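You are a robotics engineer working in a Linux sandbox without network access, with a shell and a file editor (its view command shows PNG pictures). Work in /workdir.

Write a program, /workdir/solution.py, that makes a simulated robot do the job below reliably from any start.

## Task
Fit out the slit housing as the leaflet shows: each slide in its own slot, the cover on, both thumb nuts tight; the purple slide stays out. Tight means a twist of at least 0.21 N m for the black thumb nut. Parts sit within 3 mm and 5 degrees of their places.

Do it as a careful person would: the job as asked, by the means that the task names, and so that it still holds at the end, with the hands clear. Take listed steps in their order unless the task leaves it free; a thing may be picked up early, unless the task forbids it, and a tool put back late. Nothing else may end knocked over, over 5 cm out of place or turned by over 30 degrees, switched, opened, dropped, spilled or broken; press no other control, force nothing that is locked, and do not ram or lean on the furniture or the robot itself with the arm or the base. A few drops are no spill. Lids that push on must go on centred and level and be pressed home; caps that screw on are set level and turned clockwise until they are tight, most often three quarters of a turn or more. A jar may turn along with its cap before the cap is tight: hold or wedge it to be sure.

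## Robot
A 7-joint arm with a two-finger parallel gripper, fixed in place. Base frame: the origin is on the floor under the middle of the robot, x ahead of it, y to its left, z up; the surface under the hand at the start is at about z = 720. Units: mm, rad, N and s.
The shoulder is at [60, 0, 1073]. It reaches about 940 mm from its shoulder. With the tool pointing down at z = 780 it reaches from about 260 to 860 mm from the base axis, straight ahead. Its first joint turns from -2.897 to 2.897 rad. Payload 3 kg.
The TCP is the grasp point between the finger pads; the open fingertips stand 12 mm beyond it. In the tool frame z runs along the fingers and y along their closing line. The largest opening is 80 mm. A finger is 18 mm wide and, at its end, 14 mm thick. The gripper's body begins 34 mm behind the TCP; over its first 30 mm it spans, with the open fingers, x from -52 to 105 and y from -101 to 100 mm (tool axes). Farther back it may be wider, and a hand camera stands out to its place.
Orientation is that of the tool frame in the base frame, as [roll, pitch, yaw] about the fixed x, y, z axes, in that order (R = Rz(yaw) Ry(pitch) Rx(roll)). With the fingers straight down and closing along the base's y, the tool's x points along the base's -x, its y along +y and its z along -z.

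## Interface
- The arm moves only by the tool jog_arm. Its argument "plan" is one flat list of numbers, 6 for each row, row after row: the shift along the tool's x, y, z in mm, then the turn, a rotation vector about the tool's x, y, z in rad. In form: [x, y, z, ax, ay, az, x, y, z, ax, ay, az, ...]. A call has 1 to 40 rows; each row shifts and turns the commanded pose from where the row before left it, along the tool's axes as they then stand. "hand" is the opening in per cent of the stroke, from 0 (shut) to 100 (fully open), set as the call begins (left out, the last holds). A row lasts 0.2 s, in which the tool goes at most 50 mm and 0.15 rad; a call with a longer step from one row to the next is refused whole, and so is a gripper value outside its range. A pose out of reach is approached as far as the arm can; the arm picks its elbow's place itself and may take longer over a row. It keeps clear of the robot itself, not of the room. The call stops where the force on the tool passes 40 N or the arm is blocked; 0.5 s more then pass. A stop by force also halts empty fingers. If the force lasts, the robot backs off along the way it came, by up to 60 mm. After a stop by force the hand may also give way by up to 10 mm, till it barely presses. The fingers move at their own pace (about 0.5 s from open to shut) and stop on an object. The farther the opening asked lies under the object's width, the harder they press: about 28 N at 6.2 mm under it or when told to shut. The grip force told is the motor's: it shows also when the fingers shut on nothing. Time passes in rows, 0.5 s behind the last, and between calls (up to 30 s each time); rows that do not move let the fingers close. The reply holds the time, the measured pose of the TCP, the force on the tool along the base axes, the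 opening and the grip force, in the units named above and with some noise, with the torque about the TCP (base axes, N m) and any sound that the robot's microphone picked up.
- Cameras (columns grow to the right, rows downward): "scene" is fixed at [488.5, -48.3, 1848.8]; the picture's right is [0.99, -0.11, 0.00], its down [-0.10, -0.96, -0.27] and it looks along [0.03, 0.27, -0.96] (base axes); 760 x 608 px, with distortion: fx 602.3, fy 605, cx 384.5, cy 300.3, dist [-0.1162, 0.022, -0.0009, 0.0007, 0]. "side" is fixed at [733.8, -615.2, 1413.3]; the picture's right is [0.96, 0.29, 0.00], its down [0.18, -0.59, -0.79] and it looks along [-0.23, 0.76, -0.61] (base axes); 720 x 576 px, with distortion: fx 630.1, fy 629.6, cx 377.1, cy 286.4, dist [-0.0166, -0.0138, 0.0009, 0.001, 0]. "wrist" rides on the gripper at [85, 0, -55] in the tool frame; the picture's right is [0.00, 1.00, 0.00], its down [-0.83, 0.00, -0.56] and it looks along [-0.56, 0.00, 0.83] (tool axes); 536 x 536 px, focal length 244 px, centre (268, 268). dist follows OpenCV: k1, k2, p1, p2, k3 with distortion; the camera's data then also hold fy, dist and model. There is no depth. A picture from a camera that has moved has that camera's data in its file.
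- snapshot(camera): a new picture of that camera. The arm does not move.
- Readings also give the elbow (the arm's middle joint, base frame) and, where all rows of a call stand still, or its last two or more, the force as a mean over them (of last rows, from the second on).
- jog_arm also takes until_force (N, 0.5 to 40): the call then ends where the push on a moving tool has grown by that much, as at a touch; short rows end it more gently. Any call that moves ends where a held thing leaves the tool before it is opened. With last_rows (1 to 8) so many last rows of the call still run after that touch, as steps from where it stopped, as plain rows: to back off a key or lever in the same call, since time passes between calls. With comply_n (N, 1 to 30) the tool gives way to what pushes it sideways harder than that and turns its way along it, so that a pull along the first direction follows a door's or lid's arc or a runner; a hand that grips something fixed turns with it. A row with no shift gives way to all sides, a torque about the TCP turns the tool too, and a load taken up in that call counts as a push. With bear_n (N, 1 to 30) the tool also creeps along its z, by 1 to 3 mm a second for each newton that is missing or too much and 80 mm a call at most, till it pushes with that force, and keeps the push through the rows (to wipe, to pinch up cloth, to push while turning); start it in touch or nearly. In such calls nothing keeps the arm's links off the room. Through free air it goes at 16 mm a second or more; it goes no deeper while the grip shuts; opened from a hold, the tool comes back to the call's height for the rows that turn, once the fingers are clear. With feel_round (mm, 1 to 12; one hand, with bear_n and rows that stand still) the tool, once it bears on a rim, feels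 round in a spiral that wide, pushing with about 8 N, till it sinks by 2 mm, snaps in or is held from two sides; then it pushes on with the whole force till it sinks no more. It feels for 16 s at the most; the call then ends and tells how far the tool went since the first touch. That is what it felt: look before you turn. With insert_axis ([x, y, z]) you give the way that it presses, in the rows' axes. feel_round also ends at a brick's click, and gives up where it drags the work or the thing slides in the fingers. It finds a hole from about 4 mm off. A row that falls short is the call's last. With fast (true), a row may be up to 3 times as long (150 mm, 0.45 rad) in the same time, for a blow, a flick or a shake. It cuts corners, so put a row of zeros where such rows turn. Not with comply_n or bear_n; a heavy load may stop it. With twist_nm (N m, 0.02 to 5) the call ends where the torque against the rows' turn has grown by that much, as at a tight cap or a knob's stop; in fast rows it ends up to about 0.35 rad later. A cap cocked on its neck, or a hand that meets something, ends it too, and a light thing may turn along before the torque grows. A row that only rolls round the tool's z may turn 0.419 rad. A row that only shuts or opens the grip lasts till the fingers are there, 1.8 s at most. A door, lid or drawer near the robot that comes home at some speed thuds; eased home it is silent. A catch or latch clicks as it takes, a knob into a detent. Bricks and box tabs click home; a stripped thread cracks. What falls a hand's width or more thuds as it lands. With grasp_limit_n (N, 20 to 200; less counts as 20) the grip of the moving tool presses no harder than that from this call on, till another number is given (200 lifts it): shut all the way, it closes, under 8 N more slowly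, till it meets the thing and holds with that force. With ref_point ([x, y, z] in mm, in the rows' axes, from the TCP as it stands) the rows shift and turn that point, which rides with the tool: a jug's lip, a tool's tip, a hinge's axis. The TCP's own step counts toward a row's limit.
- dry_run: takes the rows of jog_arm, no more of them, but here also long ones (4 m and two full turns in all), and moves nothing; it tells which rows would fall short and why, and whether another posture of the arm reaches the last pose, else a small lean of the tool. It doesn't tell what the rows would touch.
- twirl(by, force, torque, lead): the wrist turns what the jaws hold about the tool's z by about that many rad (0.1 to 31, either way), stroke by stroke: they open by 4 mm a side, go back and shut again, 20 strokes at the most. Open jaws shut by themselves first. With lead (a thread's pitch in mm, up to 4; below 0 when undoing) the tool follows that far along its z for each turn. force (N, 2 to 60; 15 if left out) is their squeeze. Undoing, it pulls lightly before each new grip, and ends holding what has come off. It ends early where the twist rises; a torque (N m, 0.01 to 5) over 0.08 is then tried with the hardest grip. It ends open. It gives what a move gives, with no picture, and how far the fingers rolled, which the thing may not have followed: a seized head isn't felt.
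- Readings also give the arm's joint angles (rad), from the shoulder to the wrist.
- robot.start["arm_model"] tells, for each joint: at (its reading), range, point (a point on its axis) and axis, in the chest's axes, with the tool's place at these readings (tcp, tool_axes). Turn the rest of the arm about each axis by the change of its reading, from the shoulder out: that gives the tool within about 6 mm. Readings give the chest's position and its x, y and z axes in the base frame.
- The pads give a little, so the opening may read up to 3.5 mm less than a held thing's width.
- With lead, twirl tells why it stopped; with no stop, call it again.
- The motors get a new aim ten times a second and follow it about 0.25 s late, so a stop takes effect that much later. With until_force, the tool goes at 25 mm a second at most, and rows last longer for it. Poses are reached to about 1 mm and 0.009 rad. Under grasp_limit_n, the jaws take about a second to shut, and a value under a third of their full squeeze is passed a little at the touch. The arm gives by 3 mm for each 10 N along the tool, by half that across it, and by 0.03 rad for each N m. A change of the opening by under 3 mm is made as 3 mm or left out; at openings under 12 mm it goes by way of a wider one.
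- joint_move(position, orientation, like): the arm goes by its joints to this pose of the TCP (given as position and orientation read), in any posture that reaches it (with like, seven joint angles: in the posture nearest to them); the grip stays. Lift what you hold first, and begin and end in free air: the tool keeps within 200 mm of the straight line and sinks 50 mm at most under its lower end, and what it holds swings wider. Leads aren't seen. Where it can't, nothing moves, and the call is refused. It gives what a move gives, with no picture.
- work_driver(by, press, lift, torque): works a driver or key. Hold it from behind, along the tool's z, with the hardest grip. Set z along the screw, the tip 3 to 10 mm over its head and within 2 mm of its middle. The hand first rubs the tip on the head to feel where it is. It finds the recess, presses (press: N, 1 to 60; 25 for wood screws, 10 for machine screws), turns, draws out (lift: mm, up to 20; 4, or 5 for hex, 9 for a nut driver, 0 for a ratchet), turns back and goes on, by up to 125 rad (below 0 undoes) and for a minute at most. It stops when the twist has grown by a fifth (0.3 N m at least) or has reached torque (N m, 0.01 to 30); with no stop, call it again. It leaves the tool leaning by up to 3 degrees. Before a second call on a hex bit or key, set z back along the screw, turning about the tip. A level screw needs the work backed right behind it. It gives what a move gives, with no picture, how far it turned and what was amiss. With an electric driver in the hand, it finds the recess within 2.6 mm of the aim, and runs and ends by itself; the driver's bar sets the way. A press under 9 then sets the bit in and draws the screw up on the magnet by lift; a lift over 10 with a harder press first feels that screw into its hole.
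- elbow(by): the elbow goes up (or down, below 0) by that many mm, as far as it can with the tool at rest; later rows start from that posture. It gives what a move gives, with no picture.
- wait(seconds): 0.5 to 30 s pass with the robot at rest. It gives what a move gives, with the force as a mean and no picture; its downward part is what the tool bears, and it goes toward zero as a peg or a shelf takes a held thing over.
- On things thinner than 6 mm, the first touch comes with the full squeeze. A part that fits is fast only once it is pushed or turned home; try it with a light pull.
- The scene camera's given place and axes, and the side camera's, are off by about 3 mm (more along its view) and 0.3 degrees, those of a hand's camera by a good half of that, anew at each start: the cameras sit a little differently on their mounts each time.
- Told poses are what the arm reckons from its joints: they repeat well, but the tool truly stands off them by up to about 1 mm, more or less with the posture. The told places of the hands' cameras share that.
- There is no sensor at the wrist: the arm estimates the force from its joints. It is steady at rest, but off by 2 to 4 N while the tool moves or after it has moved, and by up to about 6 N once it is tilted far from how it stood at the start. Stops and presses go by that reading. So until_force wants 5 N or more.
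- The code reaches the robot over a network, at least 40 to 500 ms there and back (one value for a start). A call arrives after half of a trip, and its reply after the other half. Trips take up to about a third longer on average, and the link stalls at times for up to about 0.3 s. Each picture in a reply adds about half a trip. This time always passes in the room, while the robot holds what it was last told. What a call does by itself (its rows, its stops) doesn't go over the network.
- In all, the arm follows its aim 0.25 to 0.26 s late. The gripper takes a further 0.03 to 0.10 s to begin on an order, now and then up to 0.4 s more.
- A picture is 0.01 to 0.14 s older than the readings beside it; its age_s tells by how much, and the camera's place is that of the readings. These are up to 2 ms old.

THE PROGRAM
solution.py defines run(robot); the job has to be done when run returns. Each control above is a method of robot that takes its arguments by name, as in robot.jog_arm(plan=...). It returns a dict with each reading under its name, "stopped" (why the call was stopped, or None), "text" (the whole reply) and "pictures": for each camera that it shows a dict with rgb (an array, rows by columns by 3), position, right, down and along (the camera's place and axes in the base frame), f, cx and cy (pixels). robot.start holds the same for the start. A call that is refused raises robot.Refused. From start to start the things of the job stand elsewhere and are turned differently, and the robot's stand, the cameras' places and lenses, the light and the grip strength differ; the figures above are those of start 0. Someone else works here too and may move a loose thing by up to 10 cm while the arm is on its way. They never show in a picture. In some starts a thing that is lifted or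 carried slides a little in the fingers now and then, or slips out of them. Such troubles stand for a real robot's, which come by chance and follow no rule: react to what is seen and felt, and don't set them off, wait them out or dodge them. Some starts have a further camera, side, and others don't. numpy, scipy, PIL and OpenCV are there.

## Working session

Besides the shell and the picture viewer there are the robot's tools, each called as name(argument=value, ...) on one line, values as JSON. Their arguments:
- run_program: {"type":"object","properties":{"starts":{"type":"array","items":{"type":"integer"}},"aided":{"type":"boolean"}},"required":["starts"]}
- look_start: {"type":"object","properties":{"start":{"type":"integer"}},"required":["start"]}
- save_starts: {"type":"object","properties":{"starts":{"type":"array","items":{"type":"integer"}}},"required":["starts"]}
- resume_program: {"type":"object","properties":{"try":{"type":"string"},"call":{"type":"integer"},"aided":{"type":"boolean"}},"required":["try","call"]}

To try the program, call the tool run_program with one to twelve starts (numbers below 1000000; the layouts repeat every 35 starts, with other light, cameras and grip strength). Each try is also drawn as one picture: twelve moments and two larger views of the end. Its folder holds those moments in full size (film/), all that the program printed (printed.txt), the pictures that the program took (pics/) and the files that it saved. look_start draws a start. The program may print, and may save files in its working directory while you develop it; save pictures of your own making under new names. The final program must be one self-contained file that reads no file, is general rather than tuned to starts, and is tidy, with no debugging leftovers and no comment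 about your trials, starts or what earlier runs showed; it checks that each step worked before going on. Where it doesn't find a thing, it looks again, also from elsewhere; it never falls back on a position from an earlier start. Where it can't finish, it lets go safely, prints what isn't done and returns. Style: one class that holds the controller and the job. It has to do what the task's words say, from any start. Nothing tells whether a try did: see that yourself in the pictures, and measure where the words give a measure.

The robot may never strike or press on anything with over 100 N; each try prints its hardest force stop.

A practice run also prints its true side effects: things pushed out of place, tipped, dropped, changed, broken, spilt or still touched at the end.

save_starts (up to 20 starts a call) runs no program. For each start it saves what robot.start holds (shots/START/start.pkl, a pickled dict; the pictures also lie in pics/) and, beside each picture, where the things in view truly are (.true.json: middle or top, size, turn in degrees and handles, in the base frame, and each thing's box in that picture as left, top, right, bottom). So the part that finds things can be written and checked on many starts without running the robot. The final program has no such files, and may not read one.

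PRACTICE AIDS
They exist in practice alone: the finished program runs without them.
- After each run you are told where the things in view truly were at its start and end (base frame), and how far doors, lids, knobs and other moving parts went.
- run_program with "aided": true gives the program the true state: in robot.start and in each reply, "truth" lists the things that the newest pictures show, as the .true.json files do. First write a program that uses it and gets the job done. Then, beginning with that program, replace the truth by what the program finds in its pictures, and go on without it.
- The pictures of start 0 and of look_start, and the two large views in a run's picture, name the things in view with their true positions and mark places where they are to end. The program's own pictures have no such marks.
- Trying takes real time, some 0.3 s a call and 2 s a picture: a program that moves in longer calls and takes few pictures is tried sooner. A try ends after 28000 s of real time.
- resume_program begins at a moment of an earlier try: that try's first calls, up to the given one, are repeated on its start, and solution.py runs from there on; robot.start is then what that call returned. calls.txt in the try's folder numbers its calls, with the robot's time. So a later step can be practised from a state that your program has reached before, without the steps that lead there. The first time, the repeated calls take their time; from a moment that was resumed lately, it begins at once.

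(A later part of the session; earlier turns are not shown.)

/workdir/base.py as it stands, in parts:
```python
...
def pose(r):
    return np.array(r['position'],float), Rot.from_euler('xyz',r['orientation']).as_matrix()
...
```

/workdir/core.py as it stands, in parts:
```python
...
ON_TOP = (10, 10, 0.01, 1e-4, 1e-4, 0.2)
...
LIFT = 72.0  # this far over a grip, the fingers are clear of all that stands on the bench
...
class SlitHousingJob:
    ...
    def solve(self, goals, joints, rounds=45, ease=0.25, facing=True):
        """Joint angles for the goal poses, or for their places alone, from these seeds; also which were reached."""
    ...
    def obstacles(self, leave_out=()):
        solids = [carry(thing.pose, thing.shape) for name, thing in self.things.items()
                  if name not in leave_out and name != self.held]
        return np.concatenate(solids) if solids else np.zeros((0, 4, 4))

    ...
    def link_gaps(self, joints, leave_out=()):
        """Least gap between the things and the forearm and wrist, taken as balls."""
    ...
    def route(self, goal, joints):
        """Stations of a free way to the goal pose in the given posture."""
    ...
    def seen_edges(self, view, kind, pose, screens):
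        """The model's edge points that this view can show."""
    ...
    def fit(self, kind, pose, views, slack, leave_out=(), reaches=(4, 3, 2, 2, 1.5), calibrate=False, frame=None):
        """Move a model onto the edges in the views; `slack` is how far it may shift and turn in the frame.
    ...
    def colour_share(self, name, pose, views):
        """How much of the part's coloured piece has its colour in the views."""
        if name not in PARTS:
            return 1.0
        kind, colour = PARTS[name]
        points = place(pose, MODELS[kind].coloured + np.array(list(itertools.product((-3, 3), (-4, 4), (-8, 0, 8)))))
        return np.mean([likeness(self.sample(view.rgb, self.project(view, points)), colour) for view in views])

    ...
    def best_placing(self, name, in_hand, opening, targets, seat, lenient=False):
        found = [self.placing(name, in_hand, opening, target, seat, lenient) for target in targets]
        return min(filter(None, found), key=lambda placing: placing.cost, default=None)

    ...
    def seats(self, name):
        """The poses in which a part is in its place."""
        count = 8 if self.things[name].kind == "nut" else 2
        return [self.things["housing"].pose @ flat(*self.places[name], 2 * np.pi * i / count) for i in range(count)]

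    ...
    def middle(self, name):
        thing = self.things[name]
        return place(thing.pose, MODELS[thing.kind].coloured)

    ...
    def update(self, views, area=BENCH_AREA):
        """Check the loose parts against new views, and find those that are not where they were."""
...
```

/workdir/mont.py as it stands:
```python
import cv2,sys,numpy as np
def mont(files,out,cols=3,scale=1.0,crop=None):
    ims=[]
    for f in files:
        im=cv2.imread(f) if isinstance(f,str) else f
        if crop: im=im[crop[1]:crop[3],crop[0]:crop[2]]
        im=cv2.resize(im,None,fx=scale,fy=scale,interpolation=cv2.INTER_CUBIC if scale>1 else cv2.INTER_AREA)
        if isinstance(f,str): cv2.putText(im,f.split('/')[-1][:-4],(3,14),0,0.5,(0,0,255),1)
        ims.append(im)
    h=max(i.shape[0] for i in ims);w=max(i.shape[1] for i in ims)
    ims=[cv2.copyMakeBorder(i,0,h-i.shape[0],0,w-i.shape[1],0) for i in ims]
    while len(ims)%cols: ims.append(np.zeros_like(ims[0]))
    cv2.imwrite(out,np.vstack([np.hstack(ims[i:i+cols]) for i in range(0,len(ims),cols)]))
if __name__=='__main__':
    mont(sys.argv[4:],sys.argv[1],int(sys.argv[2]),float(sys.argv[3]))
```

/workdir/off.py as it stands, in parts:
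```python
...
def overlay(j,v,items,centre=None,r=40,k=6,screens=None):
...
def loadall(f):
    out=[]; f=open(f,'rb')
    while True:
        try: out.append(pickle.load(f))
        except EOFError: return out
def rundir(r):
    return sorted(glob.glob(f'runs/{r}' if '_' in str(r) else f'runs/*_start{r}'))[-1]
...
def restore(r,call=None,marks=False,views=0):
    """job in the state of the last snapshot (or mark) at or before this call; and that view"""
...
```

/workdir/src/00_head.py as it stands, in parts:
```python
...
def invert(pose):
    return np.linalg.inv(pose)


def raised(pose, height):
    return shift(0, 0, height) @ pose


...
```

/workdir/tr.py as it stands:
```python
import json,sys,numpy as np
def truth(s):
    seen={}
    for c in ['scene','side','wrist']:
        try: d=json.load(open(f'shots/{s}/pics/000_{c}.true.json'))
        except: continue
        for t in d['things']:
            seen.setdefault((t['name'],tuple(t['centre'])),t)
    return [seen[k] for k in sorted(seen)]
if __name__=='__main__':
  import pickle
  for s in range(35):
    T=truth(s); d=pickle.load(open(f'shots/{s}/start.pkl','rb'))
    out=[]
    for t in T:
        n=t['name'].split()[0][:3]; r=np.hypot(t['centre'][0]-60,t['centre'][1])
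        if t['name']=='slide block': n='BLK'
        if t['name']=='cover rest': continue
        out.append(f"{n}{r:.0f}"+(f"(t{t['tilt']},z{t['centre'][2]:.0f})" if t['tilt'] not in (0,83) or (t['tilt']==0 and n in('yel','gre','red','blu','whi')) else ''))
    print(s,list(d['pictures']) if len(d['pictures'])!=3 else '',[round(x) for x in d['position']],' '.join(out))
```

```bash
cd /workdir && cat src/60_hand.py src/70_job.py dev_log.py s.py g.py off.py
```

```text
    # ------------------------------------------------------------ taking and leaving parts

    def confirm(self, name):
        """Look at a part from over its grip; tells how far it lies from where it was thought to."""
        thing, view = self.things[name], self.snap()
        part, centre = MODELS[thing.kind], shift(*self.middle(name))
        round_part = part.outline and abs(thing.pose[2, 2]) > 0.9
        yaws = [0] if round_part else steps(3, 0.5) * DEG if name == "cover" else steps(12, 3) * DEG
        poses = centre @ spread(steps(10, 2), steps(10, 2), yaws=yaws) @ invert(centre) @ thing.pose
        pose, score = self.fit(thing.kind, thing.pose, [view], ON_TOP, [name])
        other, better = self.hunt(thing.kind, poses, [view], ON_TOP, [name])
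        if better > score + 0.08:
            pose, score = other, better
        if score < 0.3 or self.colour_share(name, pose, [view]) < 0.15:
            thing.sure = False
            raise RuntimeError(f"the {name} is not where it was")
        if round_part:
            pose[:3, :3] = thing.pose[:3, :3]
        before, thing.pose = thing.pose, pose
        return norm(place(pose, corners(part.shape)) - place(before, corners(part.shape))).max()

    def pick(self, name, grip):
        """Take a part and lift it; False if it lies so differently that the grip must be planned anew."""
        if self.width > grip.opening + 3:
            self.set_opening(grip.opening)
        self.travel(raised(grip.at @ grip.tool, LIFT), grip.joints)
        if abs(self.width - grip.opening) > 1:
            self.set_opening(grip.opening)
        if self.confirm(name) > 3:
            return False
        thing = self.things[name]
        tool = thing.pose @ grip.spin @ grip.tool
        thing.sure = False
        self.failed_grips.append(tool)
        self.line(raised(tool, LIFT))
        if not self.trim(raised(tool, 12)) or self.feel(raised(self.aim, -12), 1.5) > 3:
            raise RuntimeError(f"the hand met something on its way down to the {name}")
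        if self.reply["stopped"]:
            self.line(raised(self.aim, 1.2))
        off = invert(self.pose) @ tool
        self.set_opening(0, grasp_limit_n=GRIP_FORCE)
        if not -3.5 < self.width - 2 * grip.half[1] < 2.5:
            self.set_opening(grip.opening)
            raise RuntimeError(f"the fingers missed the {name}")
        self.held, self.held_width, self.release, self.pinch = name, self.width, grip.opening, grip.pinch
        self.in_hand = self.as_taken = shift(off[0, 3], 0, off[2, 3]) @ turn(rotvec(off)[1] * Y) @ invert(grip.tool)
        if self.feel(raised(self.aim, LIFT), 5.0, 15.0) > 20:
            self.feel(tool)
            self.let_go()
            self.set_opening(grip.opening)
            raise RuntimeError(f"the {name} does not come free")
        self.check_grip(self.snap())
        self.failed_grips.pop()
        return True

    def check_grip(self, view):
        """Measure how the held part lies in the fingers: nearly as it was taken, unless it has plainly slipped."""
        kind, pads, taken = self.things[self.held].kind, view.tool @ shift(*self.pinch), view.tool @ self.as_taken

        def merit(fit):
            slip = invert(pads) @ fit[0] @ invert(taken) @ pads
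            return fit[1] - 0.012 * norm(slip[:3, 3]) - 0.08 * norm(rotvec(slip))

        pose, score = self.fit(kind, taken, [view], AS_TAKEN, reaches=(3, 2, 2, 1.5), frame=pads)
        fits = [self.fit(kind, taken, [view], SLIPPED, frame=pads)]
        for reach, swing in ((2, 45), (12, 15)):
            slips = np.array([shift(x, 0, z) @ turn(a * DEG * Y) for x, z, a in
                              itertools.product(steps(reach, reach / 6), steps(reach, reach / 6), steps(swing, 3))])
            fits.append(self.hunt(kind, pads @ slips @ invert(pads) @ taken, [view], SLIPPED, frame=pads))
        other = max(fits, key=merit)
        if merit(other) > max(0.25, score + 0.05 + 0.13 * end_on(self.as_taken)):
            pose, self.as_taken = other[0], invert(view.tool) @ other[0]
        self.in_hand = invert(view.tool) @ pose

    def lay_down(self, targets=None):
        """Leave the held part on a free place, at one of the targets if they still will do."""
        name = self.held

        def can_reach(poses):
            found = self.best_placing(name, self.in_hand, self.release, poses, False, poses is targets)
            return found, found.cost if found else np.inf

        placing = (targets and can_reach(targets)[0]) or (self.layover(name, can_reach) or [None])[0] or self.any_place()
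        self.travel(raised(placing.target @ invert(self.in_hand), LIFT), placing.joints)
        self.check_grip(self.snap())
        self.feel(raised(self.aim, 10 - LIFT), 5.0)
        if not self.reply["stopped"]:
            self.feel(raised(self.aim, -12), 1.0, 6.0)
        self.let_go()
        self.set_opening(self.release)
        thing = self.things[name]
        thing.sure = apart(thing.pose, placing.target)[0] < 6 and apart(thing.pose, placing.target)[1] < 0.25
        if thing.sure:
            thing.pose = placing.target
        self.rise()

    def any_place(self):
        """A way to bring the held part down to the bench just as it hangs."""
        solids = self.fingers(self.release) + self.load() + HAND
        for spot, yaw in itertools.product(self.free_spots(self.held), range(0, 360, 45)):
            tool = flat(*spot, yaw * DEG) @ shift(*-self.pose[:3, 3]) @ self.pose
            tool = raised(tool, spot[2] + 1 - place(tool, corners(solids))[:, 2].min())
            if self.gaps([raised(tool, height) for height in (0, 25, 50, LIFT)], solids, ["bench"]).min() > 5:
                joints = self.posture([raised(tool, LIFT), tool], ["bench"])[0]
                if joints is not None:
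                    return SimpleNamespace(target=tool @ self.in_hand, joints=joints)
        raise RuntimeError(f"there is no free place for the {self.held}")

    # ------------------------------------------------------------ fitting parts

    def housing_error(self, views):
        """The shift by which the housing stands off its known pose, as the arm reckons in this posture."""
        known, screens = self.things["housing"].pose, carry(self.pose, self.load())
        for view in views:
            view.hand = np.concatenate([view.hand, carry(view.tool @ invert(self.pose), screens)])
        pose, score = self.fit("housing", known, views, (1, 1, 0.7, 1e-4, 1e-4, 0.003), ["housing"], (3, 2, 2, 1.5))
        return pose @ invert(known) if score > 0.25 and apart(pose, known)[0] < 3.5 else np.eye(4)

    def insert(self, name, placing):
        """Lower the held part into its seat until it is caught there; where it meets a rim, try beside that place."""
        part, target = MODELS[self.things[name].kind], placing.target
        above = raised(target @ invert(self.in_hand), LIFT)
        aside = shift(*-70 * self.bench[:3, 1] * (name == "cover")) @ above  # the cover would hide the housing
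        self.travel(aside, self.solve(aside, [placing.joints], 14, 0.1)[0][0])
        view = self.snap()
        error = self.housing_error([view])
        for nudge in part.nudges:
            self.check_grip(view)
            placing = self.placing(name, self.in_hand, self.release, target, True, lenient=True)
            if placing is None:
                raise RuntimeError(f"the {name} has shifted too far in the fingers")
            tool = error @ shift(*self.bench[:3, :2] @ nudge) @ target @ invert(self.in_hand)
            over = max(part.entry + 6, (self.pose - tool)[2, 3])
            if apart(self.aim, raised(tool, over))[0] > 1:
                self.feel(raised(tool, over), 8.0, 12.0)
            self.trim(raised(tool, part.entry + 4))
            self.feel(raised(self.aim, (placing.height or -1.5) - (self.pose - tool)[2, 3]), 1.2, 6.0)
            if self.caught(name, error @ target):
                self.check_grip(self.snap())
                if self.caught(name, error @ target):
                    return
            self.feel(raised(self.aim, part.entry + 12 - (self.pose - tool)[2, 3]), 5.0, 18.0)
            view = self.snap()
        self.rise()
        self.lay_down()
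        raise RuntimeError(f"the {name} does not go in")

    def caught(self, name, target):
        """Whether the held part is far enough into its seat to be let go."""
        part, pose = MODELS[self.things[name].kind], invert(target) @ self.pose @ self.in_hand
        feet = place(pose, [(x, 0, 0) for x in (STUDS if name == "cover" else [0])])
        return feet[:, 2].max() < part.caught and norm(pose[:2, 3]) < 5 and pose[2, 2] > np.cos(12 * DEG)

    def tighten(self, name):
        """Run a nut down its stud and prove its twist."""
        seat = self.seats(name)[0][2, 3] + (self.pose[2, 3] - self.things[name].pose[2, 3])
        for _ in range(7):
            turns = max(0, self.pose[2, 3] - seat) / PITCH + 1
            self.note(self.robot.twirl(by=float(min(31, 2 * np.pi * turns)), force=15, torque=TWIST, lead=PITCH))
            self.aim = self.pose
            if (self.reply["stopped"] or self.pose[2, 3] < seat - 0.5) and self.resists():
                return
        raise RuntimeError(f"the {name} does not come tight")

    def resists(self):
        """Whether the nut between the open fingers takes a twist well over the one asked for."""
        if self.high[6] - self.joints[6] < 0.7:
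            self.line(self.aim @ turn(-0.7 * Z))
        self.line(self.aim @ turn(0.08 * Z), 2.0)
        self.set_opening(0, grasp_limit_n=GRIP_FORCE)
        gripped, free = self.width > 20, self.reply["wrist_torque"][2]
        self.line(self.aim @ turn(0.3 * Z), 1.0, twist_nm=TWIST)
        stopped, twist = self.reply["stopped"], self.reply["wrist_torque"][2] - free
        self.set_opening(36)
        say('  torques', free, twist + free, self.reply["wrist_torque"][2], stopped)
        return gripped and (bool(stopped) or twist > 0.28)

    def height_over_seat(self, name, views):
        """How far over its seat a part stands, or None if it does not stand straight in it."""
        kind, seat = self.things[name].kind, self.housing_error(views) @ self.seats(name)[0]
        slack, frame = (0.5, 0.5, 5, 1e-3, 0.03, 1e-3), seat @ shift(0, 0, 34)
        tilts = steps(9, 1.5) if name == "cover" else steps(24, 3)
        poses = np.array([frame @ turn(tilt * DEG * Y) @ shift(0, 0, height - 34) for height in range(0, 35, 2) for tilt in tilts])
        pose, score = self.fit(kind, seat, views, slack, [name], frame=frame)
        other, better = self.hunt(kind, poses, views, slack, [name], 6, frame)
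        if better > score + 0.08:
            pose, score = other, better
        if score < 0.45 or pose[2, 2] < np.cos(7 * DEG) or (kind == "slide" and self.colour_share(name, pose, views) < 0.3):
            return None
        self.things[name].pose = pose
        return place(invert(seat) @ pose, [(x, 0, 0) for x in (STUDS if name == "cover" else [0])])[:, 2].max()

    def press(self, name):
        """Push a part that has stuck in its seat home with the shut fingers."""
        self.set_opening(0)
        pose = self.things[name].pose
        tops = [(x, 0, 6) for x in (-108, 108)] if name == "cover" else [(0, 0, LENGTH)]
        for top in sorted(place(pose, tops), key=lambda point: -point[2]):
            tool = flat(*top + TIP * Z, yaw_of(self.bench) + np.pi / 2) @ DOWN
            self.travel(raised(tool, 30))
            self.feel(raised(tool, -30), 1.5, 18.0)
            self.feel(raised(tool, 30), 6.0, 18.0)

    def sits(self, name):
        """Check that a part is home, and help it there if it has stuck."""
        x, span = place(invert(self.bench), self.seats(name)[0][:3, 3])[0], 75 if name == "cover" else 35
        for _ in range(3):
            height = self.height_over_seat(name, self.look_from([(x + side, -115, 200, 0.5) for side in (-span, span)], 0))
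            if height is None or height < 2.2 or self.things[name].kind == "nut":
                break
            self.press(name)
        if height is not None and height < 2.2:
            self.put(name, self.things[name].kind, self.seats(name)[0])
            return True
        self.things[name].sure = False
        return False

    # ------------------------------------------------------------ the job

    def take(self, name, straight=True, depth=2):
        """Pick a part up for its seat, else for a layover, else pick up what is in its way.

        Gives the layover's poses, if one is planned.
        """
        for _ in range(3):
            self.seek(name)
            grips, targets = self.grips(name, self.things[name].pose), None
            if self.plan(name, grips, enough=1)[0] is None:
                return self.take(self.blocker(name, depth), False, depth - 1)
            grip = self.plan(name, grips, self.seats(name))[0] if straight else None
            if grip is None:
                grip, targets = (self.layover(name, lambda poses: self.plan(name, grips, poses, False, enough=2))
                                 or (self.plan(name, grips)[0], None))
            if self.pick(name, grip):
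                return targets
        self.things[name].sure = False
        raise RuntimeError(f"the pictures do not agree on where the {name} is")

    def blocker(self, name, depth):
        """A loose part that has to go before this one can be taken."""
        near = sorted((other for other in self.places if other in self.things and other not in (name, *self.done)),
                      key=lambda other: norm(self.middle(other) - self.middle(name)))[:3]
        for group in [[other] for other in near] + [near] if depth else []:
            if self.plan(name, self.grips(name, self.things[name].pose), leave_out=group, enough=1)[0]:
                return group[0]
        self.things[name].sure = False
        raise RuntimeError(f"there is no room to take the {name}")

    def shut_in(self):
        """The parts that can be taken now, but no longer once those before them are in the housing."""
        def free(name):
            return self.plan(name, self.grips(name, self.things[name].pose), enough=1)[0] is not None

        poses = {name: self.things[name].pose for name in self.places if name in self.things}
        later = []
        for name in poses:
            later += [] if free(name) else [name]
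            self.things[name].pose = self.seats(name)[0]
        for name, pose in poses.items():
            self.things[name].pose = pose
        return [name for name in later if free(name)]

    def set_aside(self, name):
        targets = None if self.held else self.take(name, False)
        moved = self.held
        self.lay_down(targets)
        return moved == name

    def install(self, name):
        """Bring a part a step nearer to its seat; True once it is home."""
        targets = None
        if not self.held:
            self.seek(name)
            if norm(self.middle(name) - place(self.seats(name)[0], MODELS[self.things[name].kind].coloured)) < 5:
                return self.sits(name)
            targets = self.take(name)
        placing = self.held == name and self.best_placing(name, self.in_hand, self.release, self.seats(name), True, True)
        if not placing:
            self.lay_down(targets)
            return False
        self.insert(name, placing)
        self.let_go()
        if self.things[name].kind == "nut":
            self.tighten(name)
        else:
            self.set_opening(self.release)
        self.rise()
        return self.sits(name)

    def persist(self, step, *arguments, tries=10):
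        """Repeat a step through its setbacks until it tells that it is done."""
        for _ in range(tries):
            try:
                if self.things:
                    self.rise()
                if step(*arguments):
                    return True
            except (RuntimeError, self.robot.Refused) as setback:
                print(f"Setback: {setback}.")
                self.aim = self.pose
        return False

    def prepare(self):
        self.survey()
        self.read_leaflet()
        return True

    def withdraw(self):
        """Leave what is held, and take the hand away from the work."""
        if self.held:
            self.lay_down()
        return bool(self.look_from([(0, -120, 330, 0.5)], 0))

    def work(self):
        if not self.persist(self.prepare, tries=3):
            print("Nothing is done: the bench could not be made out.")
            return
        for name in self.shut_in():
            self.persist(self.set_aside, name, tries=3)
        for name in self.places:
            if not self.persist(self.install, name):
                break
            self.done.append(name)
        self.persist(self.withdraw, tries=3)
        left = [name for name in self.places if name not in self.done]
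        print("Not done: " + ", ".join(left) + "." if left else "The slit housing is fitted out.")


def run(robot):
    SlitHousingJob(robot).work()


# ---- development logging ----
import pickle, time, copy, traceback, inspect
np.set_printoptions(precision=1, suppress=True, linewidth=200)
_f = open('dev.txt', 'w'); _S = []; _J = SlitHousingJob; _calls = [0]; _fits = []
def say(*a):
    print(f'[{_calls[0]}]', *a, file=_f, flush=True)
def short(n): return n[0] + n.split()[-1][:3] if ' ' in n else n[:4]
def inH(j, P):
    Q = invert(j.bench) @ P
    return f"({Q[0,3]:.1f},{Q[1,3]:.1f},{Q[2,3]:.1f})"
def delta(D):
    r = rotvec(D) / DEG
    return f"({D[0,3]:.1f},{D[1,3]:.1f},{D[2,3]:.1f}|{r[0]:.1f},{r[1]:.1f},{r[2]:.1f})"
class Counted:
    def __init__(s, r): s._r = r
    def __getattr__(s, k):
        v = getattr(s._r, k)
        if k in ('start', 'Refused'): return v
        def call(**kw):
            _calls[0] += 1
            try: r = v(**kw)
            except s._r.Refused as e: say('REFUSED', k, e); raise
            if k == 'twirl': say('  twirl', round(kw['by'], 1), r['fingers rolled'], r['strokes'], r['position'][2], r['width'], r['stopped'])
            elif r.get('stopped'): say('  stop', inspect.stack()[2].function, inspect.stack()[3].function, r['stopped'].replace('stopped in row', 'r').replace('the force on the tool changed by as much as was asked', 'touch').split(';')[0][:60], r['position'][2], r['wrist_torque'][2])
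            truthful(r)
            snd = [l for l in r.get('text', '').split('\n') if 'sound' in l or 'heard' in l]
            if snd: say('  SOUND', snd)
            return r
        return call
_job = []; _true = {}
def true_pose(j, r, name, guess):
    c = [t for t in r.get('truth') or [] if name.split()[-1] in t['name'] and 'rest' not in t['name']]
    if not c: return None
    t = min(c, key=lambda t: norm(guess[:3, 3] - t['centre']))
    P = [shift(*t['centre']) @ turn((t['yaw'] + a) * DEG * Z) @ turn(t['tilt'] * DEG * Y) @ turn(b * Z) @ shift(0, 0, -t['size'][2] / 2) for a in (0, 180) for b in (0, np.pi)]
    return min(P, key=lambda p: apart(p, guess)[1])
def truthful(r):
    j = _job[0] if _job else None
    if j and 'truth' in r: _true['r'] = r
def foot_error(j):
    P = true_pose(j, _true.get('r', {}), j.held, j.pose @ j.in_hand)
    return '' if P is None else 'ERR ' + delta(invert(P) @ j.pose @ j.in_hand)
def wrap(name, after):
    old = getattr(_J, name)
    def new(j, *a, **k):
        pre = SimpleNamespace(in_hand=j.in_hand, t=time.process_time(), nfit=len(_fits), things={n: t.pose for n, t in j.things.items()})
        r = old(j, *a, **k); after(j, pre, r, *a, **k); return r
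    setattr(_J, name, new)
def state(j):
    return copy.deepcopy({k: v for k, v in j.__dict__.items() if k not in ('robot', 'views', 'postures', 'reply')})
def on_snap(j, pre, v):
    _S.append(dict(call=_calls[0], tag='/'.join(f.function for f in inspect.stack()[2:8] if f.function != 'new'), state=state(j)))
    v.call = _calls[0]
    with open('states.pkl', 'ab') as f: pickle.dump(_S[-1], f)
def scores(pre): return f"{_fits[pre.nfit]:.2f}/{max(_fits[pre.nfit:]):.2f}" if len(_fits) > pre.nfit else '-'
wrap('snap', on_snap)
wrap('fit', lambda j, pre, r, *a, **k: _fits.append(r[1]))
wrap('find_part', lambda j, pre, r, n, *a: say(' find', short(n), f'{r[1]:.2f}', '' if r[0] is None else inH(j, r[0]) + f' t{np.degrees(np.arccos(r[0][2,2].clip(-1,1))):.0f}'))
wrap('find_level', lambda j, pre, r, n, *a: say(' find', n, f'{r[1]:.2f}', inH(j, r[0]), f'{yaw_of(invert(j.bench) @ r[0]) / DEG:.0f}'))
wrap('find_leaflet', lambda j, pre, r, *a: say(' leaflet', f'{r[1]:.2f}', inH(j, r[0]), f'{yaw_of(invert(j.bench) @ r[0]) / DEG:.0f}'))
wrap('find_housing', lambda j, pre, r, *a: say(' housing', f'{r[1]:.2f}', delta(j.mount)))
wrap('printed_order', lambda j, pre, r, *a: say(' order', r))
wrap('confirm', lambda j, pre, r, n: say(' confirm', short(n), scores(pre), f'moved {r:.1f}', (j.things[n].pose - pre.things[n])[:3, 3]))
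wrap('check_grip', lambda j, pre, r, v: say('  grip', scores(pre), delta(j.in_hand @ invert(pre.in_hand)), foot_error(j)))
wrap('housing_error', lambda j, pre, r, v: say('  housing', scores(pre), delta(invert(j.bench) @ r @ j.bench)))
wrap('caught', lambda j, pre, r, n, t: say('  caught', r, delta(invert(t) @ j.pose @ j.in_hand)))
wrap('height_over_seat', lambda j, pre, r, n, v: say(' SITS', short(n), f'{_fits[pre.nfit+1]:.2f}/{max(_fits[pre.nfit+1:]):.2f}', None if r is None else round(r, 1)))
wrap('resists', lambda j, pre, r: say('  resists', r))
wrap('shut_in', lambda j, pre, r: say('shut in', r, f'{time.process_time() - pre.t:.0f}s'))
wrap('blocker', lambda j, pre, r, *a: say(' BLOCKER', a[0], r))
wrap('layover', lambda j, pre, r, n, *a: say(' layover', short(n), r and inH(j, r[1][0]), f'{time.process_time() - pre.t:.0f}s'))
wrap('lay_down', lambda j, pre, r, *a: say(' laid down', {short(n): (inH(j, t.pose), t.sure) for n, t in j.things.items() if n in pre.things and norm(t.pose - pre.things[n]).max() > 0}))
wrap('press', lambda j, pre, r, n: say(' PRESSED', n))
wrap('look_round', lambda j, pre, r, s: say(' looked round', inH(j, shift(*s))))
_pick, _insert, _persist = _J.pick, _J.insert, _J.persist
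def pick(j, n, g):
    T = g.at @ g.tool
    say('PICK', short(n), inH(j, T), f'w{2*g.half[1]:.0f} o{g.opening:.0f} lean{lean_of(T)/DEG:.0f} cost{g.cost:.1f}'); return _pick(j, n, g)
def insert(j, n, p):
    T = p.target @ invert(j.in_hand)
    say('INSERT', short(n), f'lean{lean_of(T)/DEG:.0f} cam{T[2,0]:+.1f} h{p.height:.0f} cost{p.cost:.1f}'); return _insert(j, n, p)
def persist(j, step, *a, **k):
    def logged(*a):
        with open('marks.pkl', 'ab') as f: pickle.dump(dict(call=_calls[0], step=step.__name__, args=a, state=state(j)), f)
        try: return step(*a)
        except (RuntimeError, j.robot.Refused) as e: say('SETBACK', e); raise
    return _persist(j, logged, *a, **k)
_J.pick, _J.insert, _J.persist = pick, insert, persist
def run(robot):
    j = _J(Counted(robot)); _job.append(j)
    try: j.work()
    except Exception: say(traceback.format_exc()); raise
    finally: say('END', len(j.done), f'cpu {time.process_time():.0f}s clock {j.reply["clock"]:.0f}s')
# compact summary of runs
import sys,glob,re
for a in sys.argv[1:]:
  for d in sorted(glob.glob(f'runs/{a}*'),key=lambda d:(d[:8],int(d.split('start')[1]))):
    L=open(d+'/dev.txt').read().split('\n'); o=[]; tries=0; seen=False
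    for l in L:
        m=re.match(r'\[(\d+)\]\s+(.*)',l)
        if not m:
            if 'Error' in l: o.append(l)
            continue
        c,t=m.groups(); w=t.split()
        if w[0]=='order': seen=True
        if w[0]=='leaflet' and abs(float(w[2].split(',')[1])-97)>4: o.append('leaflet'+w[2]+w[3])
        if w[0]=='find' and (float(w[2])<.46): o.append(f'find:{w[1]}={w[2]}@{c}')
        if w[0]=='PICK': o.append(f'{w[1]}:{w[3]}'+('' if w[5]=='lean0' else 'L'+w[5][4:]))
        if w[0]=='INSERT': tries=0; o.append('>'+('' if w[2]=='lean0' else 'e' if w[3] in('cam+0.8','cam+0.7') else 'f'))
        if w[0]=='caught' and w[1]=='False': o.append('x')
        if w[0]=='SITS' and (w[3]=='None' or abs(float(w[3]))>1.3 or float(w[2][:4])<.55): o.append(f'SITS{w[2]},{w[3]}@{c}')
        if w[0]=='laid': o.append('v' if 'True' in t else 'v?')
        if w[0] in('SETBACK','BLOCKER','PRESSED','REFUSED','SOUND'): o.append(f'[{c} {t.replace("SETBACK ","").replace("the ","")[:48]}]')
        if w[0]=='shut' and w[2]!='[]': o.append(t)
        if w[0]=='layover' and int(w[-1][:-1])>20: o.append('slow'+w[-1])
        if w[0]=='torques': o.append('T(%s)'%','.join('%.2f'%float(x) for x in w[1:4])+('s' if w[4]!='None' else ''))
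        if w[0]=='resists' and w[1]=='False': o.append('loose')
        if w[0]=='END': o.append(t)
    print(d[5:],' '.join(o).replace(' >','>').replace(' x','x').replace(' v','v'))
# g.py run call... : held part at these snapshots, with the model as fitted afterwards (left) 
from off import *
import sys
r=sys.argv[1]; d=rundir(r); S=loadall(d+'/states.pkl'); M=loadall(d+'/marks.pkl'); ims=[]
for c in map(int,sys.argv[2:]):
    j,v=restore(r,c)
    if j.held:
        j.check_grip(v); im=overlay(j,v,[(j.things[j.held].kind,v.tool@j.in_hand)],place(v.tool,[0,0,5]),95,2)
    else: im=cv2.resize(np.clip(v.image,0,255).astype(np.uint8)[...,::-1],(380,380),interpolation=cv2.INTER_AREA)
    cv2.putText(im,str(v.call),(3,14),0,.5,(0,255,255)); ims.append(im)
mont(ims,'v/a.png',4 if len(ims)>3 else len(ims))
import pickle,glob,json,numpy as np,cv2,importlib
from core import *
from mont import mont
from tr import truth
np.set_printoptions(precision=2,suppress=True,linewidth=170)
class Fake:
    def __init__(s,n): s.start=pickle.load(open(f'shots/{n}/start.pkl','rb'))
def job(run):
    n=int(run.split('start')[1]); d=pickle.load(open(f'runs/{run}/log.pkl','rb'))
    j=SlitHousingJob(Fake(n%35)); j.bench=d['H']; V=[]
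    for e in d['log']:
        j.pose=e['pose']; j.width=e['width']; v=j.view_of(e['pic'],True); v.tag=e['tag']; V.append(v)
    return j,V,truth(n%35)
def tpose(t):
    R=turn(t['yaw']*DEG*Z)@turn(t['tilt']*DEG*Y); return shift(*t['centre'])@R@shift(0,0,-t['size'][2]/2)
def overlay(j,v,items,centre=None,r=40,k=6,screens=None):
    if centre is None: x0=y0=0; im=v.image
    else:
        u=j.project(v,np.array([centre]))[0]; x0,y0=int(u[0])-r,int(u[1])-r
        im=cv2.copyMakeBorder(v.image,600,600,600,600,0)[y0+600:y0+600+2*r,x0+600:x0+600+2*r]
    im=cv2.resize(np.clip(im,0,255).astype(np.uint8)[...,::-1],None,fx=k,fy=k,interpolation=cv2.INTER_CUBIC)
    for kind,pose in items:
        if not len(MODELS[kind].edges): continue
        e=j.seen_edges(v,kind,pose,np.zeros((0,4,4)))
        for u in j.project(v,place(pose,e[:,0])): cv2.circle(im,(int((u[0]-x0+.5)*k),int((u[1]-y0+.5)*k)),1 if k>2 else 0,(255,0,255),-1)
    return im
def relog(run):
    n=int(run.split('start')[1]); d=pickle.load(open(f'runs/{run}/log.pkl','rb'))
    j=SlitHousingJob(Fake(n%35)); j.bench=d['H']; V=[]
    for e in d['log']:
        j.pose=e['pose']; j.width=e['width']; j.mount=e['mount']; v=j.view_of(e['pic'],True); v.tag=e['tag']; v.truth=e['truth']; V.append(v)
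    return j,V
def ortho(j,v,F,xr,yr,res,grid=5,gain=1):
    xs=np.arange(xr[0],xr[1],res); ys=np.arange(yr[1],yr[0],-res)
    P=place(F,np.stack([*np.meshgrid(xs,ys),np.zeros((len(ys),len(xs)))],-1))
    im=np.clip(j.sample(v.image,j.project(v,P))*gain,0,255).astype(np.uint8)[...,::-1].copy()
    if grid:
        for x in np.arange(np.ceil(xr[0]/grid)*grid,xr[1],grid):
            u=int(round((x-xr[0])/res)); im[::6,min(u,im.shape[1]-1)]=(0,255,255); cv2.putText(im,'%g'%x,(u,10),0,.35,(0,255,255))
        for y in np.arange(np.ceil(yr[0]/grid)*grid,yr[1],grid):
            u=int(round((yr[1]-y)/res)); im[min(u,im.shape[0]-1),::6]=(0,255,255); cv2.putText(im,'%g'%y,(0,u),0,.35,(0,255,255))
    return im
def known(r):
    run=sorted(glob.glob(f'runs/009_start{r}')+glob.glob(f'runs/01[5-6]_start{r}'))[-1][5:]
    j,V,T=job(run); j.things,j.bench,j.mount=pickle.load(open(f'v/things{r}.pkl','rb'))
    for v in V: j.balance(v)
    return j,V,T
def loadall(f):
    out=[]; f=open(f,'rb')
    while True:
        try: out.append(pickle.load(f))
        except EOFError: return out
def rundir(r):
    return sorted(glob.glob(f'runs/{r}' if '_' in str(r) else f'runs/*_start{r}'))[-1]
def picture(d,k):
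    f=sorted(glob.glob(d+'/pics/*_wrist.png'))[1:][k]; p=json.load(open(f[:-3]+'json')); p['rgb']=cv2.imread(f)[...,::-1].copy(); return p
def restore(r,call=None,marks=False,views=0):
    """job in the state of the last snapshot (or mark) at or before this call; and that view"""
    d=rundir(r); n=int(d.split('start')[1]); j=SlitHousingJob(Fake(n%35)); S=loadall(d+'/states.pkl')
    def view(k):
        j.__dict__.update(pickle.loads(pickle.dumps(S[k]['state']))); v=j.view_of(picture(d,k),True); v.tag=S[k]['tag']; v.call=S[k]['call']; return v
    V=[view(k) for k in range(len(S)) if 'survey' in S[k]['tag']] if marks else []
    ks=[k for k in range(len(S)) if call is None or S[k]['call']<=call]
    W=[view(k) for k in ks[-max(1,views):]]
    if marks: j.__dict__.update([m for m in loadall(d+'/marks.pkl') if call is None or m['call']<=call][-1]['state'])
    j.views=V
    for v in V: j.balance(v)
    return j,(W if views else W[-1])
```

```bash
cd /workdir && python3 s.py 018; grep -n "REFUSED" -B6 runs/018_start2/dev.txt | head -40; ls runs/018_start2; sed -n 120,132p runs/018_start2/calls.txt | cut -c1-400
```

```text
018_start1 fcas:w12> scas:w12> yell:w16L7v yell:w16L38>f [147 REFUSED joint_move it found no way there; nothin] [147 it found no way there; nothing moved]>f gree:w16L2v gree:w16L28>e red:w16L2>f blue:w24L7v blue:w16L48>f whit:w16L2v whit:w16L43>f cove:w54L5>f fnut:w27>xxxx T(-0.02,-0.07,-0.07) loose T(-0.04,0.05,0.02) loose T(0.05,-0.10,-0.03) loose T(0.02,-0.03,-0.04) loose T(0.01,-0.13,-0.14) loose T(-0.13,-0.07,-0.06) loose T(-0.01,-0.14,-0.13) loose [507 first nut does not come tight] SITS0.68/0.68,4.0@525 SITS0.68/0.68,4.3@540 SITS0.70/0.70,4.0@555 SITS0.69/0.69,3.9@570 SITS0.70/0.71,4.2@585 SITS0.69/0.69,4.1@600 SITS0.68/0.69,4.1@615 SITS0.69/0.69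,4.1@630 SITS0.68/0.69,4.1@645 END 8 cpu 76s clock 1142s
018_start2 leaflet(-1.5,70.6,-0.0)4 fcas:w12>fx scas:w12>f yell:w16L33>f [127 REFUSED joint_move it found no way there; nothin] [127 it found no way there; nothing moved]>f [129 REFUSED joint_move it found no way there; nothin] [129 it found no way there; nothing moved]>f [131 REFUSED joint_move it found no way there; nothin] [131 it found no way there; nothing moved]>f [133 REFUSED joint_move it found no way there; nothin] [133 it found no way there; nothing moved]>f [134 REFUSED joint_move it found no way there; nothin] [134 it found no way there; nothing moved]>f [135 REFUSED joint_move it found no way there; nothin] [135 it found no way there; nothing moved]>f [136 REFUSED joint_move it found no way there; nothin] [136 it found no way there; nothing moved]>f [137 REFUSED joint_move it found no way there; nothin] [137 it found no way there; nothing moved]>f [138 REFUSED joint_move it found no way there; nothin] [138 it found no way there; nothing moved]>f [139 REFUSED joint_move it found no way there; nothin] [139 it found no way there; nothing moved]v END 2 cpu 31s clock 210s
018_start3 leaflet(38.3,80.0,-0.0)-2 fcas:w12> scas:w12>f yell:w16L2 [111 yellow is not where it was] yell:w16L2 [127 yellow is not where it was] yell:w16L2 [143 yellow is not where it was] yell:w16L2 [159 yellow is not where it was] yell:w16L2 [175 yellow is not where it was] yell:w16L2 [191 yellow is not where it was] yell:w16L2 [207 yellow is not where it was] yell:w16L2 [223 yellow is not where it was] yell:w16L2 [239 yellow is not where it was] yell:w16L2 [255 yellow is not where it was] END 2 cpu 83s clock 405s
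018_start6 fcas:w12> scas:w12> yell:w16L28>e gree:w16L48>f red:w16L9v red:w16L48>f blue:w16L28>e whit:w16L43>f cove:w54L20>f fnut:w27> T(0.04,-0.05,-0.03)s snut:w27L30v snut:w27> [425 second nut has shifted too far in fingers]v snut:w27>f T(-0.02,-0.06,-0.09)s END 10 cpu 87s clock 1095s
018_start7 leaflet(41.2,77.0,-0.0)-5 fcas:w12> scas:w12> yell:w16L28>e gree:w16L28>e red:w16L53>f blue:w16L2>f whit:w16L43>f cove:w54L35>fx fnut:w27> T(-0.01,-0.03,0.01)s snut:w27> T(0.02,0.37,-0.07) END 10 cpu 45s clock 1016s
018_start9 fcas:w12> scas:w12> yell:w16L43>ex gree:w16L55>fxxxxx red:w16L53>fxx blue:w16L38>f whit:w24L7 [338 white is not where it was] whit:w24L7v whit:w16L38>f cove:w54> fnut:w27> T(0.14,0.42,0.27) loose T(-0.02,0.15,0.21)s snut:w27>f T(0.16,0.05,0.09) loose T(0.22,0.24,0.24) loose T(0.24,0.24,0.23) loose T(0.02,0.15,0.16) loose T(0.19,0.18,0.18) loose T(0.29,0.23,0.22) loose T(0.17,0.37,0.39) loose [555 second nut does not come tight] SITS0.61/0.61,3.8@575 SITS0.62/0.62,3.6@591 SITS0.62/0.62,3.8@607 SITS0.61/0.62,3.6@623 SITS0.60/0.60,3.6@639 SITS0.61/0.61,3.6@655 SITS0.65/0.65,3.1@671 SITS0.60/0.60,3.7@687 SITS0.62/0.62,3.3@703 END 9 cpu 69s clock 1571s
41-[110]   housing 0.75/0.75 (-0.3,0.5,-0.1|-0.0,-0.0,0.0)
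42-[110]  SITS scas 0.70/0.70 -0.4
43-[110] PICK yell (-23.2,-126.2,19.1) w16 o30 lean33 cost1.2
44-[114]  confirm yell 0.74/0.74 moved 1.0 [ 0.5  0.7 -0. ]
45-[123]   grip 0.66/0.72 (-0.0,-0.0,0.0|0.0,-0.0,-0.0) 
46-[123] INSERT yell lean50 cam-0.8 h13 cost1.8
47:[127] REFUSED joint_move it found no way there; nothing moved
48-[127] SETBACK it found no way there; nothing moved
49-[127] INSERT yell lean50 cam-0.8 h13 cost1.8
50:[129] REFUSED joint_move it found no way there; nothing moved
51-[129] SETBACK it found no way there; nothing moved
52-[129] INSERT yell lean50 cam-0.8 h13 cost1.8
53:[131] REFUSED joint_move it found no way there; nothing moved
54-[131] SETBACK it found no way there; nothing moved
55-[131] INSERT yell lean50 cam-0.8 h13 cost1.8
56:[133] REFUSED joint_move it found no way there; nothing moved
57-[133] SETBACK it found no way there; nothing moved
58-[133] INSERT yell lean50 cam-0.8 h13 cost1.8
59:[134] REFUSED joint_move it found no way there; nothing moved
60-[134] SETBACK it found no way there; nothing moved
61-[134] INSERT yell lean50 cam-0.8 h13 cost1.8
62:[135] REFUSED joint_move it found no way there; nothing moved
63-[135] SETBACK it found no way there; nothing moved
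64-[135] INSERT yell lean50 cam-0.8 h13 cost1.8
65:[136] REFUSED joint_move it found no way there; nothing moved
66-[136] SETBACK it found no way there; nothing moved
67-[136] INSERT yell lean50 cam-0.8 h13 cost1.8
68:[137] REFUSED joint_move it found no way there; nothing moved
69-[137] SETBACK it found no way there; nothing moved
70-[137] INSERT yell lean50 cam-0.8 h13 cost1.8
71:[138] REFUSED joint_move it found no way there; nothing moved
72-[138] SETBACK it found no way there; nothing moved
73-[138] INSERT yell lean50 cam-0.8 h13 cost1.8
74:[139] REFUSED joint_move it found no way there; nothing moved
calls.txt
dev.txt
film
film.png
marks.pkl
pics
printed.txt
solution.py
states.pkl
120 170.0 s jog_arm
121 171.8 s jog_arm
122 175.3 s jog_arm
123 175.4 s snapshot
124 177.1 s joint_move
125 178.6 s joint_move
126 180.1 s joint_move
127 181.3 s joint_move
128 182.4 s joint_move
129 183.3 s joint_move
130 188.2 s joint_move
131 190.0 s joint_move
132 191.6 s joint_move
```

```bash
cd /workdir && export OMP_NUM_THREADS=1 OPENBLAS_NUM_THREADS=1 && cat > t12.py <<'E'
from off import *
import sys
def show(run,calls,name):
  for c in calls:
    j,v=restore(run,c,marks=True)
    if c==calls[0]: j.__dict__.update(pickle.loads(pickle.dumps([s for s in loadall(rundir(run)+'/states.pkl') if s['call']<=c][-1]['state'])))
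    p=j.best_placing(name,j.in_hand,j.release,j.seats(name),True,True)
    above=raised(p.target@invert(j.in_hand),LIFT)
    q=j.solve(above,[p.joints],14,.1)[0][0]
    print(c,'now',j.joints,j.pose[:3,3])
    for P,s in j.route(above,q): print('   ',s,P[:3,3],'z',P[:3,2], 'gap',j.link_gaps(s[None]))
  print(j.low,j.high)
show('018_start2',[123,127,129,131,133,134],'yellow')
show('018_start1',[144,147],'yellow')
E
python3 t12.py; sed -n 138,152p runs/018_start1/calls.txt
```

```text
123 now [ 0.84  0.3  -0.    2.43 -0.3   0.95 -0.22] [336.4 255.4 809.7]
    [ 1.22  0.27 -0.36  2.36 -0.14  1.    0.25] [352.28 284.11 845.09] z [-0.14 -0.48 -0.87] gap [100.]
    [ 1.66  0.39 -0.77  2.29  0.01  1.    0.71] [368.16 312.83 855.48] z [-0.07 -0.47 -0.88] gap [100.]
    [ 2.11  0.71 -1.14  2.26  0.18  0.94  1.18] [384.05 341.54 865.87] z [ 0.2  -0.54 -0.82] gap [100.]
    [ 2.32  1.18 -1.22  2.24  0.39  0.81  1.64] [399.93 370.26 851.26] z [ 0.54 -0.54 -0.64] gap [100.]
127 now [ 2.1   0.69 -1.13  2.26  0.15  0.94  1.2 ] [383.7 341.6 866. ]
    [ 2.22  0.93 -1.19  2.25  0.27  0.88  1.42] [391.81 355.94 858.62] z [ 0.37 -0.55 -0.75] gap [100.]
    [ 2.32  1.18 -1.22  2.24  0.39  0.81  1.64] [399.93 370.27 851.25] z [ 0.54 -0.54 -0.64] gap [100.]
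129 now [ 2.21  0.92 -1.19  2.25  0.25  0.88  1.44] [392.  356.4 859. ]
    [ 2.27  1.05 -1.21  2.24  0.32  0.84  1.54] [395.96 363.34 855.12] z [ 0.45 -0.55 -0.7 ] gap [100.]
    [ 2.32  1.18 -1.22  2.24  0.39  0.81  1.64] [399.93 370.27 851.25] z [ 0.54 -0.54 -0.64] gap [100.]
131 now [ 2.27  1.04 -1.2   2.24  0.3   0.84  1.56] [395.5 363.8 855.5]
    [ 2.3   1.11 -1.21  2.24  0.35  0.83  1.6 ] [397.71 367.04 853.37] z [ 0.5  -0.55 -0.67] gap [100.]
    [ 2.32  1.18 -1.22  2.24  0.39  0.81  1.64] [399.93 370.27 851.25] z [ 0.54 -0.54 -0.64] gap [100.]
133 now [ 2.29  1.09 -1.21  2.25  0.33  0.81  1.62] [397.2 366.7 853.7]
    [ 2.31  1.14 -1.22  2.24  0.36  0.81  1.63] [398.56 368.49 852.47] z [ 0.52 -0.54 -0.66] gap [100.]
    [ 2.32  1.18 -1.22  2.24  0.39  0.81  1.64] [399.93 370.27 851.25] z [ 0.54 -0.54 -0.64] gap [100.]
134 now [ 2.29  1.09 -1.21  2.25  0.33  0.81  1.62] [397.2 366.7 853.7]
    [ 2.31  1.14 -1.22  2.24  0.36  0.81  1.63] [398.56 368.49 852.47] z [ 0.52 -0.54 -0.66] gap [100.]
    [ 2.32  1.18 -1.22  2.24  0.39  0.81  1.64] [399.93 370.27 851.25] z [ 0.54 -0.54 -0.64] gap [100.]
[-2.86 -1.73 -2.86  0.1  -2.86 -0.58 -3.65] [2.86 1.73 2.86 3.04 2.86 3.12 2.08]
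144 now [1.01 0.95 0.12 1.3  0.38 1.38 0.67] [282.8 613.8 808.3]
    [1.   0.87 0.12 1.32 0.38 1.44 0.67] [282.8 613.8 858.3] z [-0.59 -0.16 -0.79] gap [46.14]
    [ 1.45  0.6  -0.44  1.75  0.33  1.28  0.98] [322.18 508.76 874.15] z [-0.27 -0.31 -0.91] gap [78.76]
    [ 2.03  0.58 -1.07  2.15  0.29  1.03  1.3 ] [361.55 403.73 890.  ] z [ 0.04 -0.37 -0.93] gap [100.]
    [ 2.45  0.95 -1.4   2.52  0.32  0.65  1.62] [400.93 298.69 905.85] z [ 0.51 -0.47 -0.72] gap [100.]
    [ 2.34  0.99 -1.24  2.48  0.33  0.6   1.62] [400.93 298.69 855.85] z [ 0.5  -0.5  -0.71] gap [100.]
147 now [ 2.    0.55 -1.04  2.15  0.26  1.02  1.32] [361.  403.8 890.3]
    [ 2.25  0.66 -1.29  2.32  0.27  0.89  1.47] [380.95 351.26 898.17] z [ 0.21 -0.41 -0.89] gap [100.]
    [ 2.34  0.98 -1.24  2.49  0.33  0.6   1.62] [400.9  298.72 856.03] z [ 0.5  -0.5  -0.71] gap [100.]
[-2.86 -1.73 -2.86  0.1  -2.86 -0.58 -3.65] [2.86 1.73 2.86 3.04 2.86 3.12 2.08]
138 236.2 s jog_arm
139 237.2 s jog_arm
140 239.5 s jog_arm
141 241.3 s jog_arm
142 245.0 s jog_arm
143 245.3 s snapshot
144 246.8 s joint_move
145 248.7 s joint_move
146 250.6 s joint_move
147 252.2 s joint_move
148 253.7 s joint_move
149 253.9 s snapshot
150 256.4 s jog_arm
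151 257.4 s jog_arm
152 258.3 s jog_arm
```

```bash
cd /workdir && export OMP_NUM_THREADS=1 OPENBLAS_NUM_THREADS=1 && sed -n 36,52p runs/018_start3/dev.txt; cat > t13.py <<'E'
from off import *
ims=[]
for run,c,name in (('018_start3',111,'yellow'),('018_start9',338,'white')):
    j,v=restore(run,c); t=j.things[name]
    print(j.fit(t.kind,t.pose,[v],ON_TOP,[name])[1], j.colour_share(name,t.pose,[v]), len(j.seen_edges(v,t.kind,t.pose,j.obstacles(['bench',name]))))
    ims.append(cv2.resize(overlay(j,v,[(t.kind,t.pose)],None,k=1),(480,480))); ims.append(overlay(j,v,[(t.kind,t.pose)],j.middle(name),60,4))
mont(ims,'v/a.png',2)
E
python3 t13.py
```

```text
[97]   grip 0.62/0.68 (0.3,-0.1,0.1|0.0,-0.1,-0.0) 
[97]   caught True (0.4,0.2,1.6|-0.1,-0.0,0.1)
[106]   housing 0.66/0.66 (-0.0,-0.1,0.7|0.0,-0.0,0.0)
[106]  SITS scas 0.73/0.73 -0.6
[106]  layover yell (242.6,6.5,1.5) 6s
[106] PICK yell (-20.2,-78.3,22.1) w16 o30 lean2 cost1.4
[111] SETBACK the yellow is not where it was
[123]  find yell 0.73 (28.2,-74.0,1.5) t83
[123]  looked round (-17.7,-78.1,7.5)
[123]  layover yell (242.6,6.5,1.5) 5s
[123] PICK yell (-20.2,-78.5,22.1) w16 o30 lean2 cost1.4
[127] SETBACK the yellow is not where it was
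[139]  find yell 0.74 (28.3,-74.0,1.5) t83
[139]  looked round (-17.7,-78.2,7.5)
[139]  layover yell (242.6,6.5,1.5) 5s
[139] PICK yell (-20.1,-78.4,22.1) w16 o30 lean2 cost1.4
[143] SETBACK the yellow is not where it was
0.7099956695811082 0.05146645 77
0.6207679809790401 0.12617962 96
```

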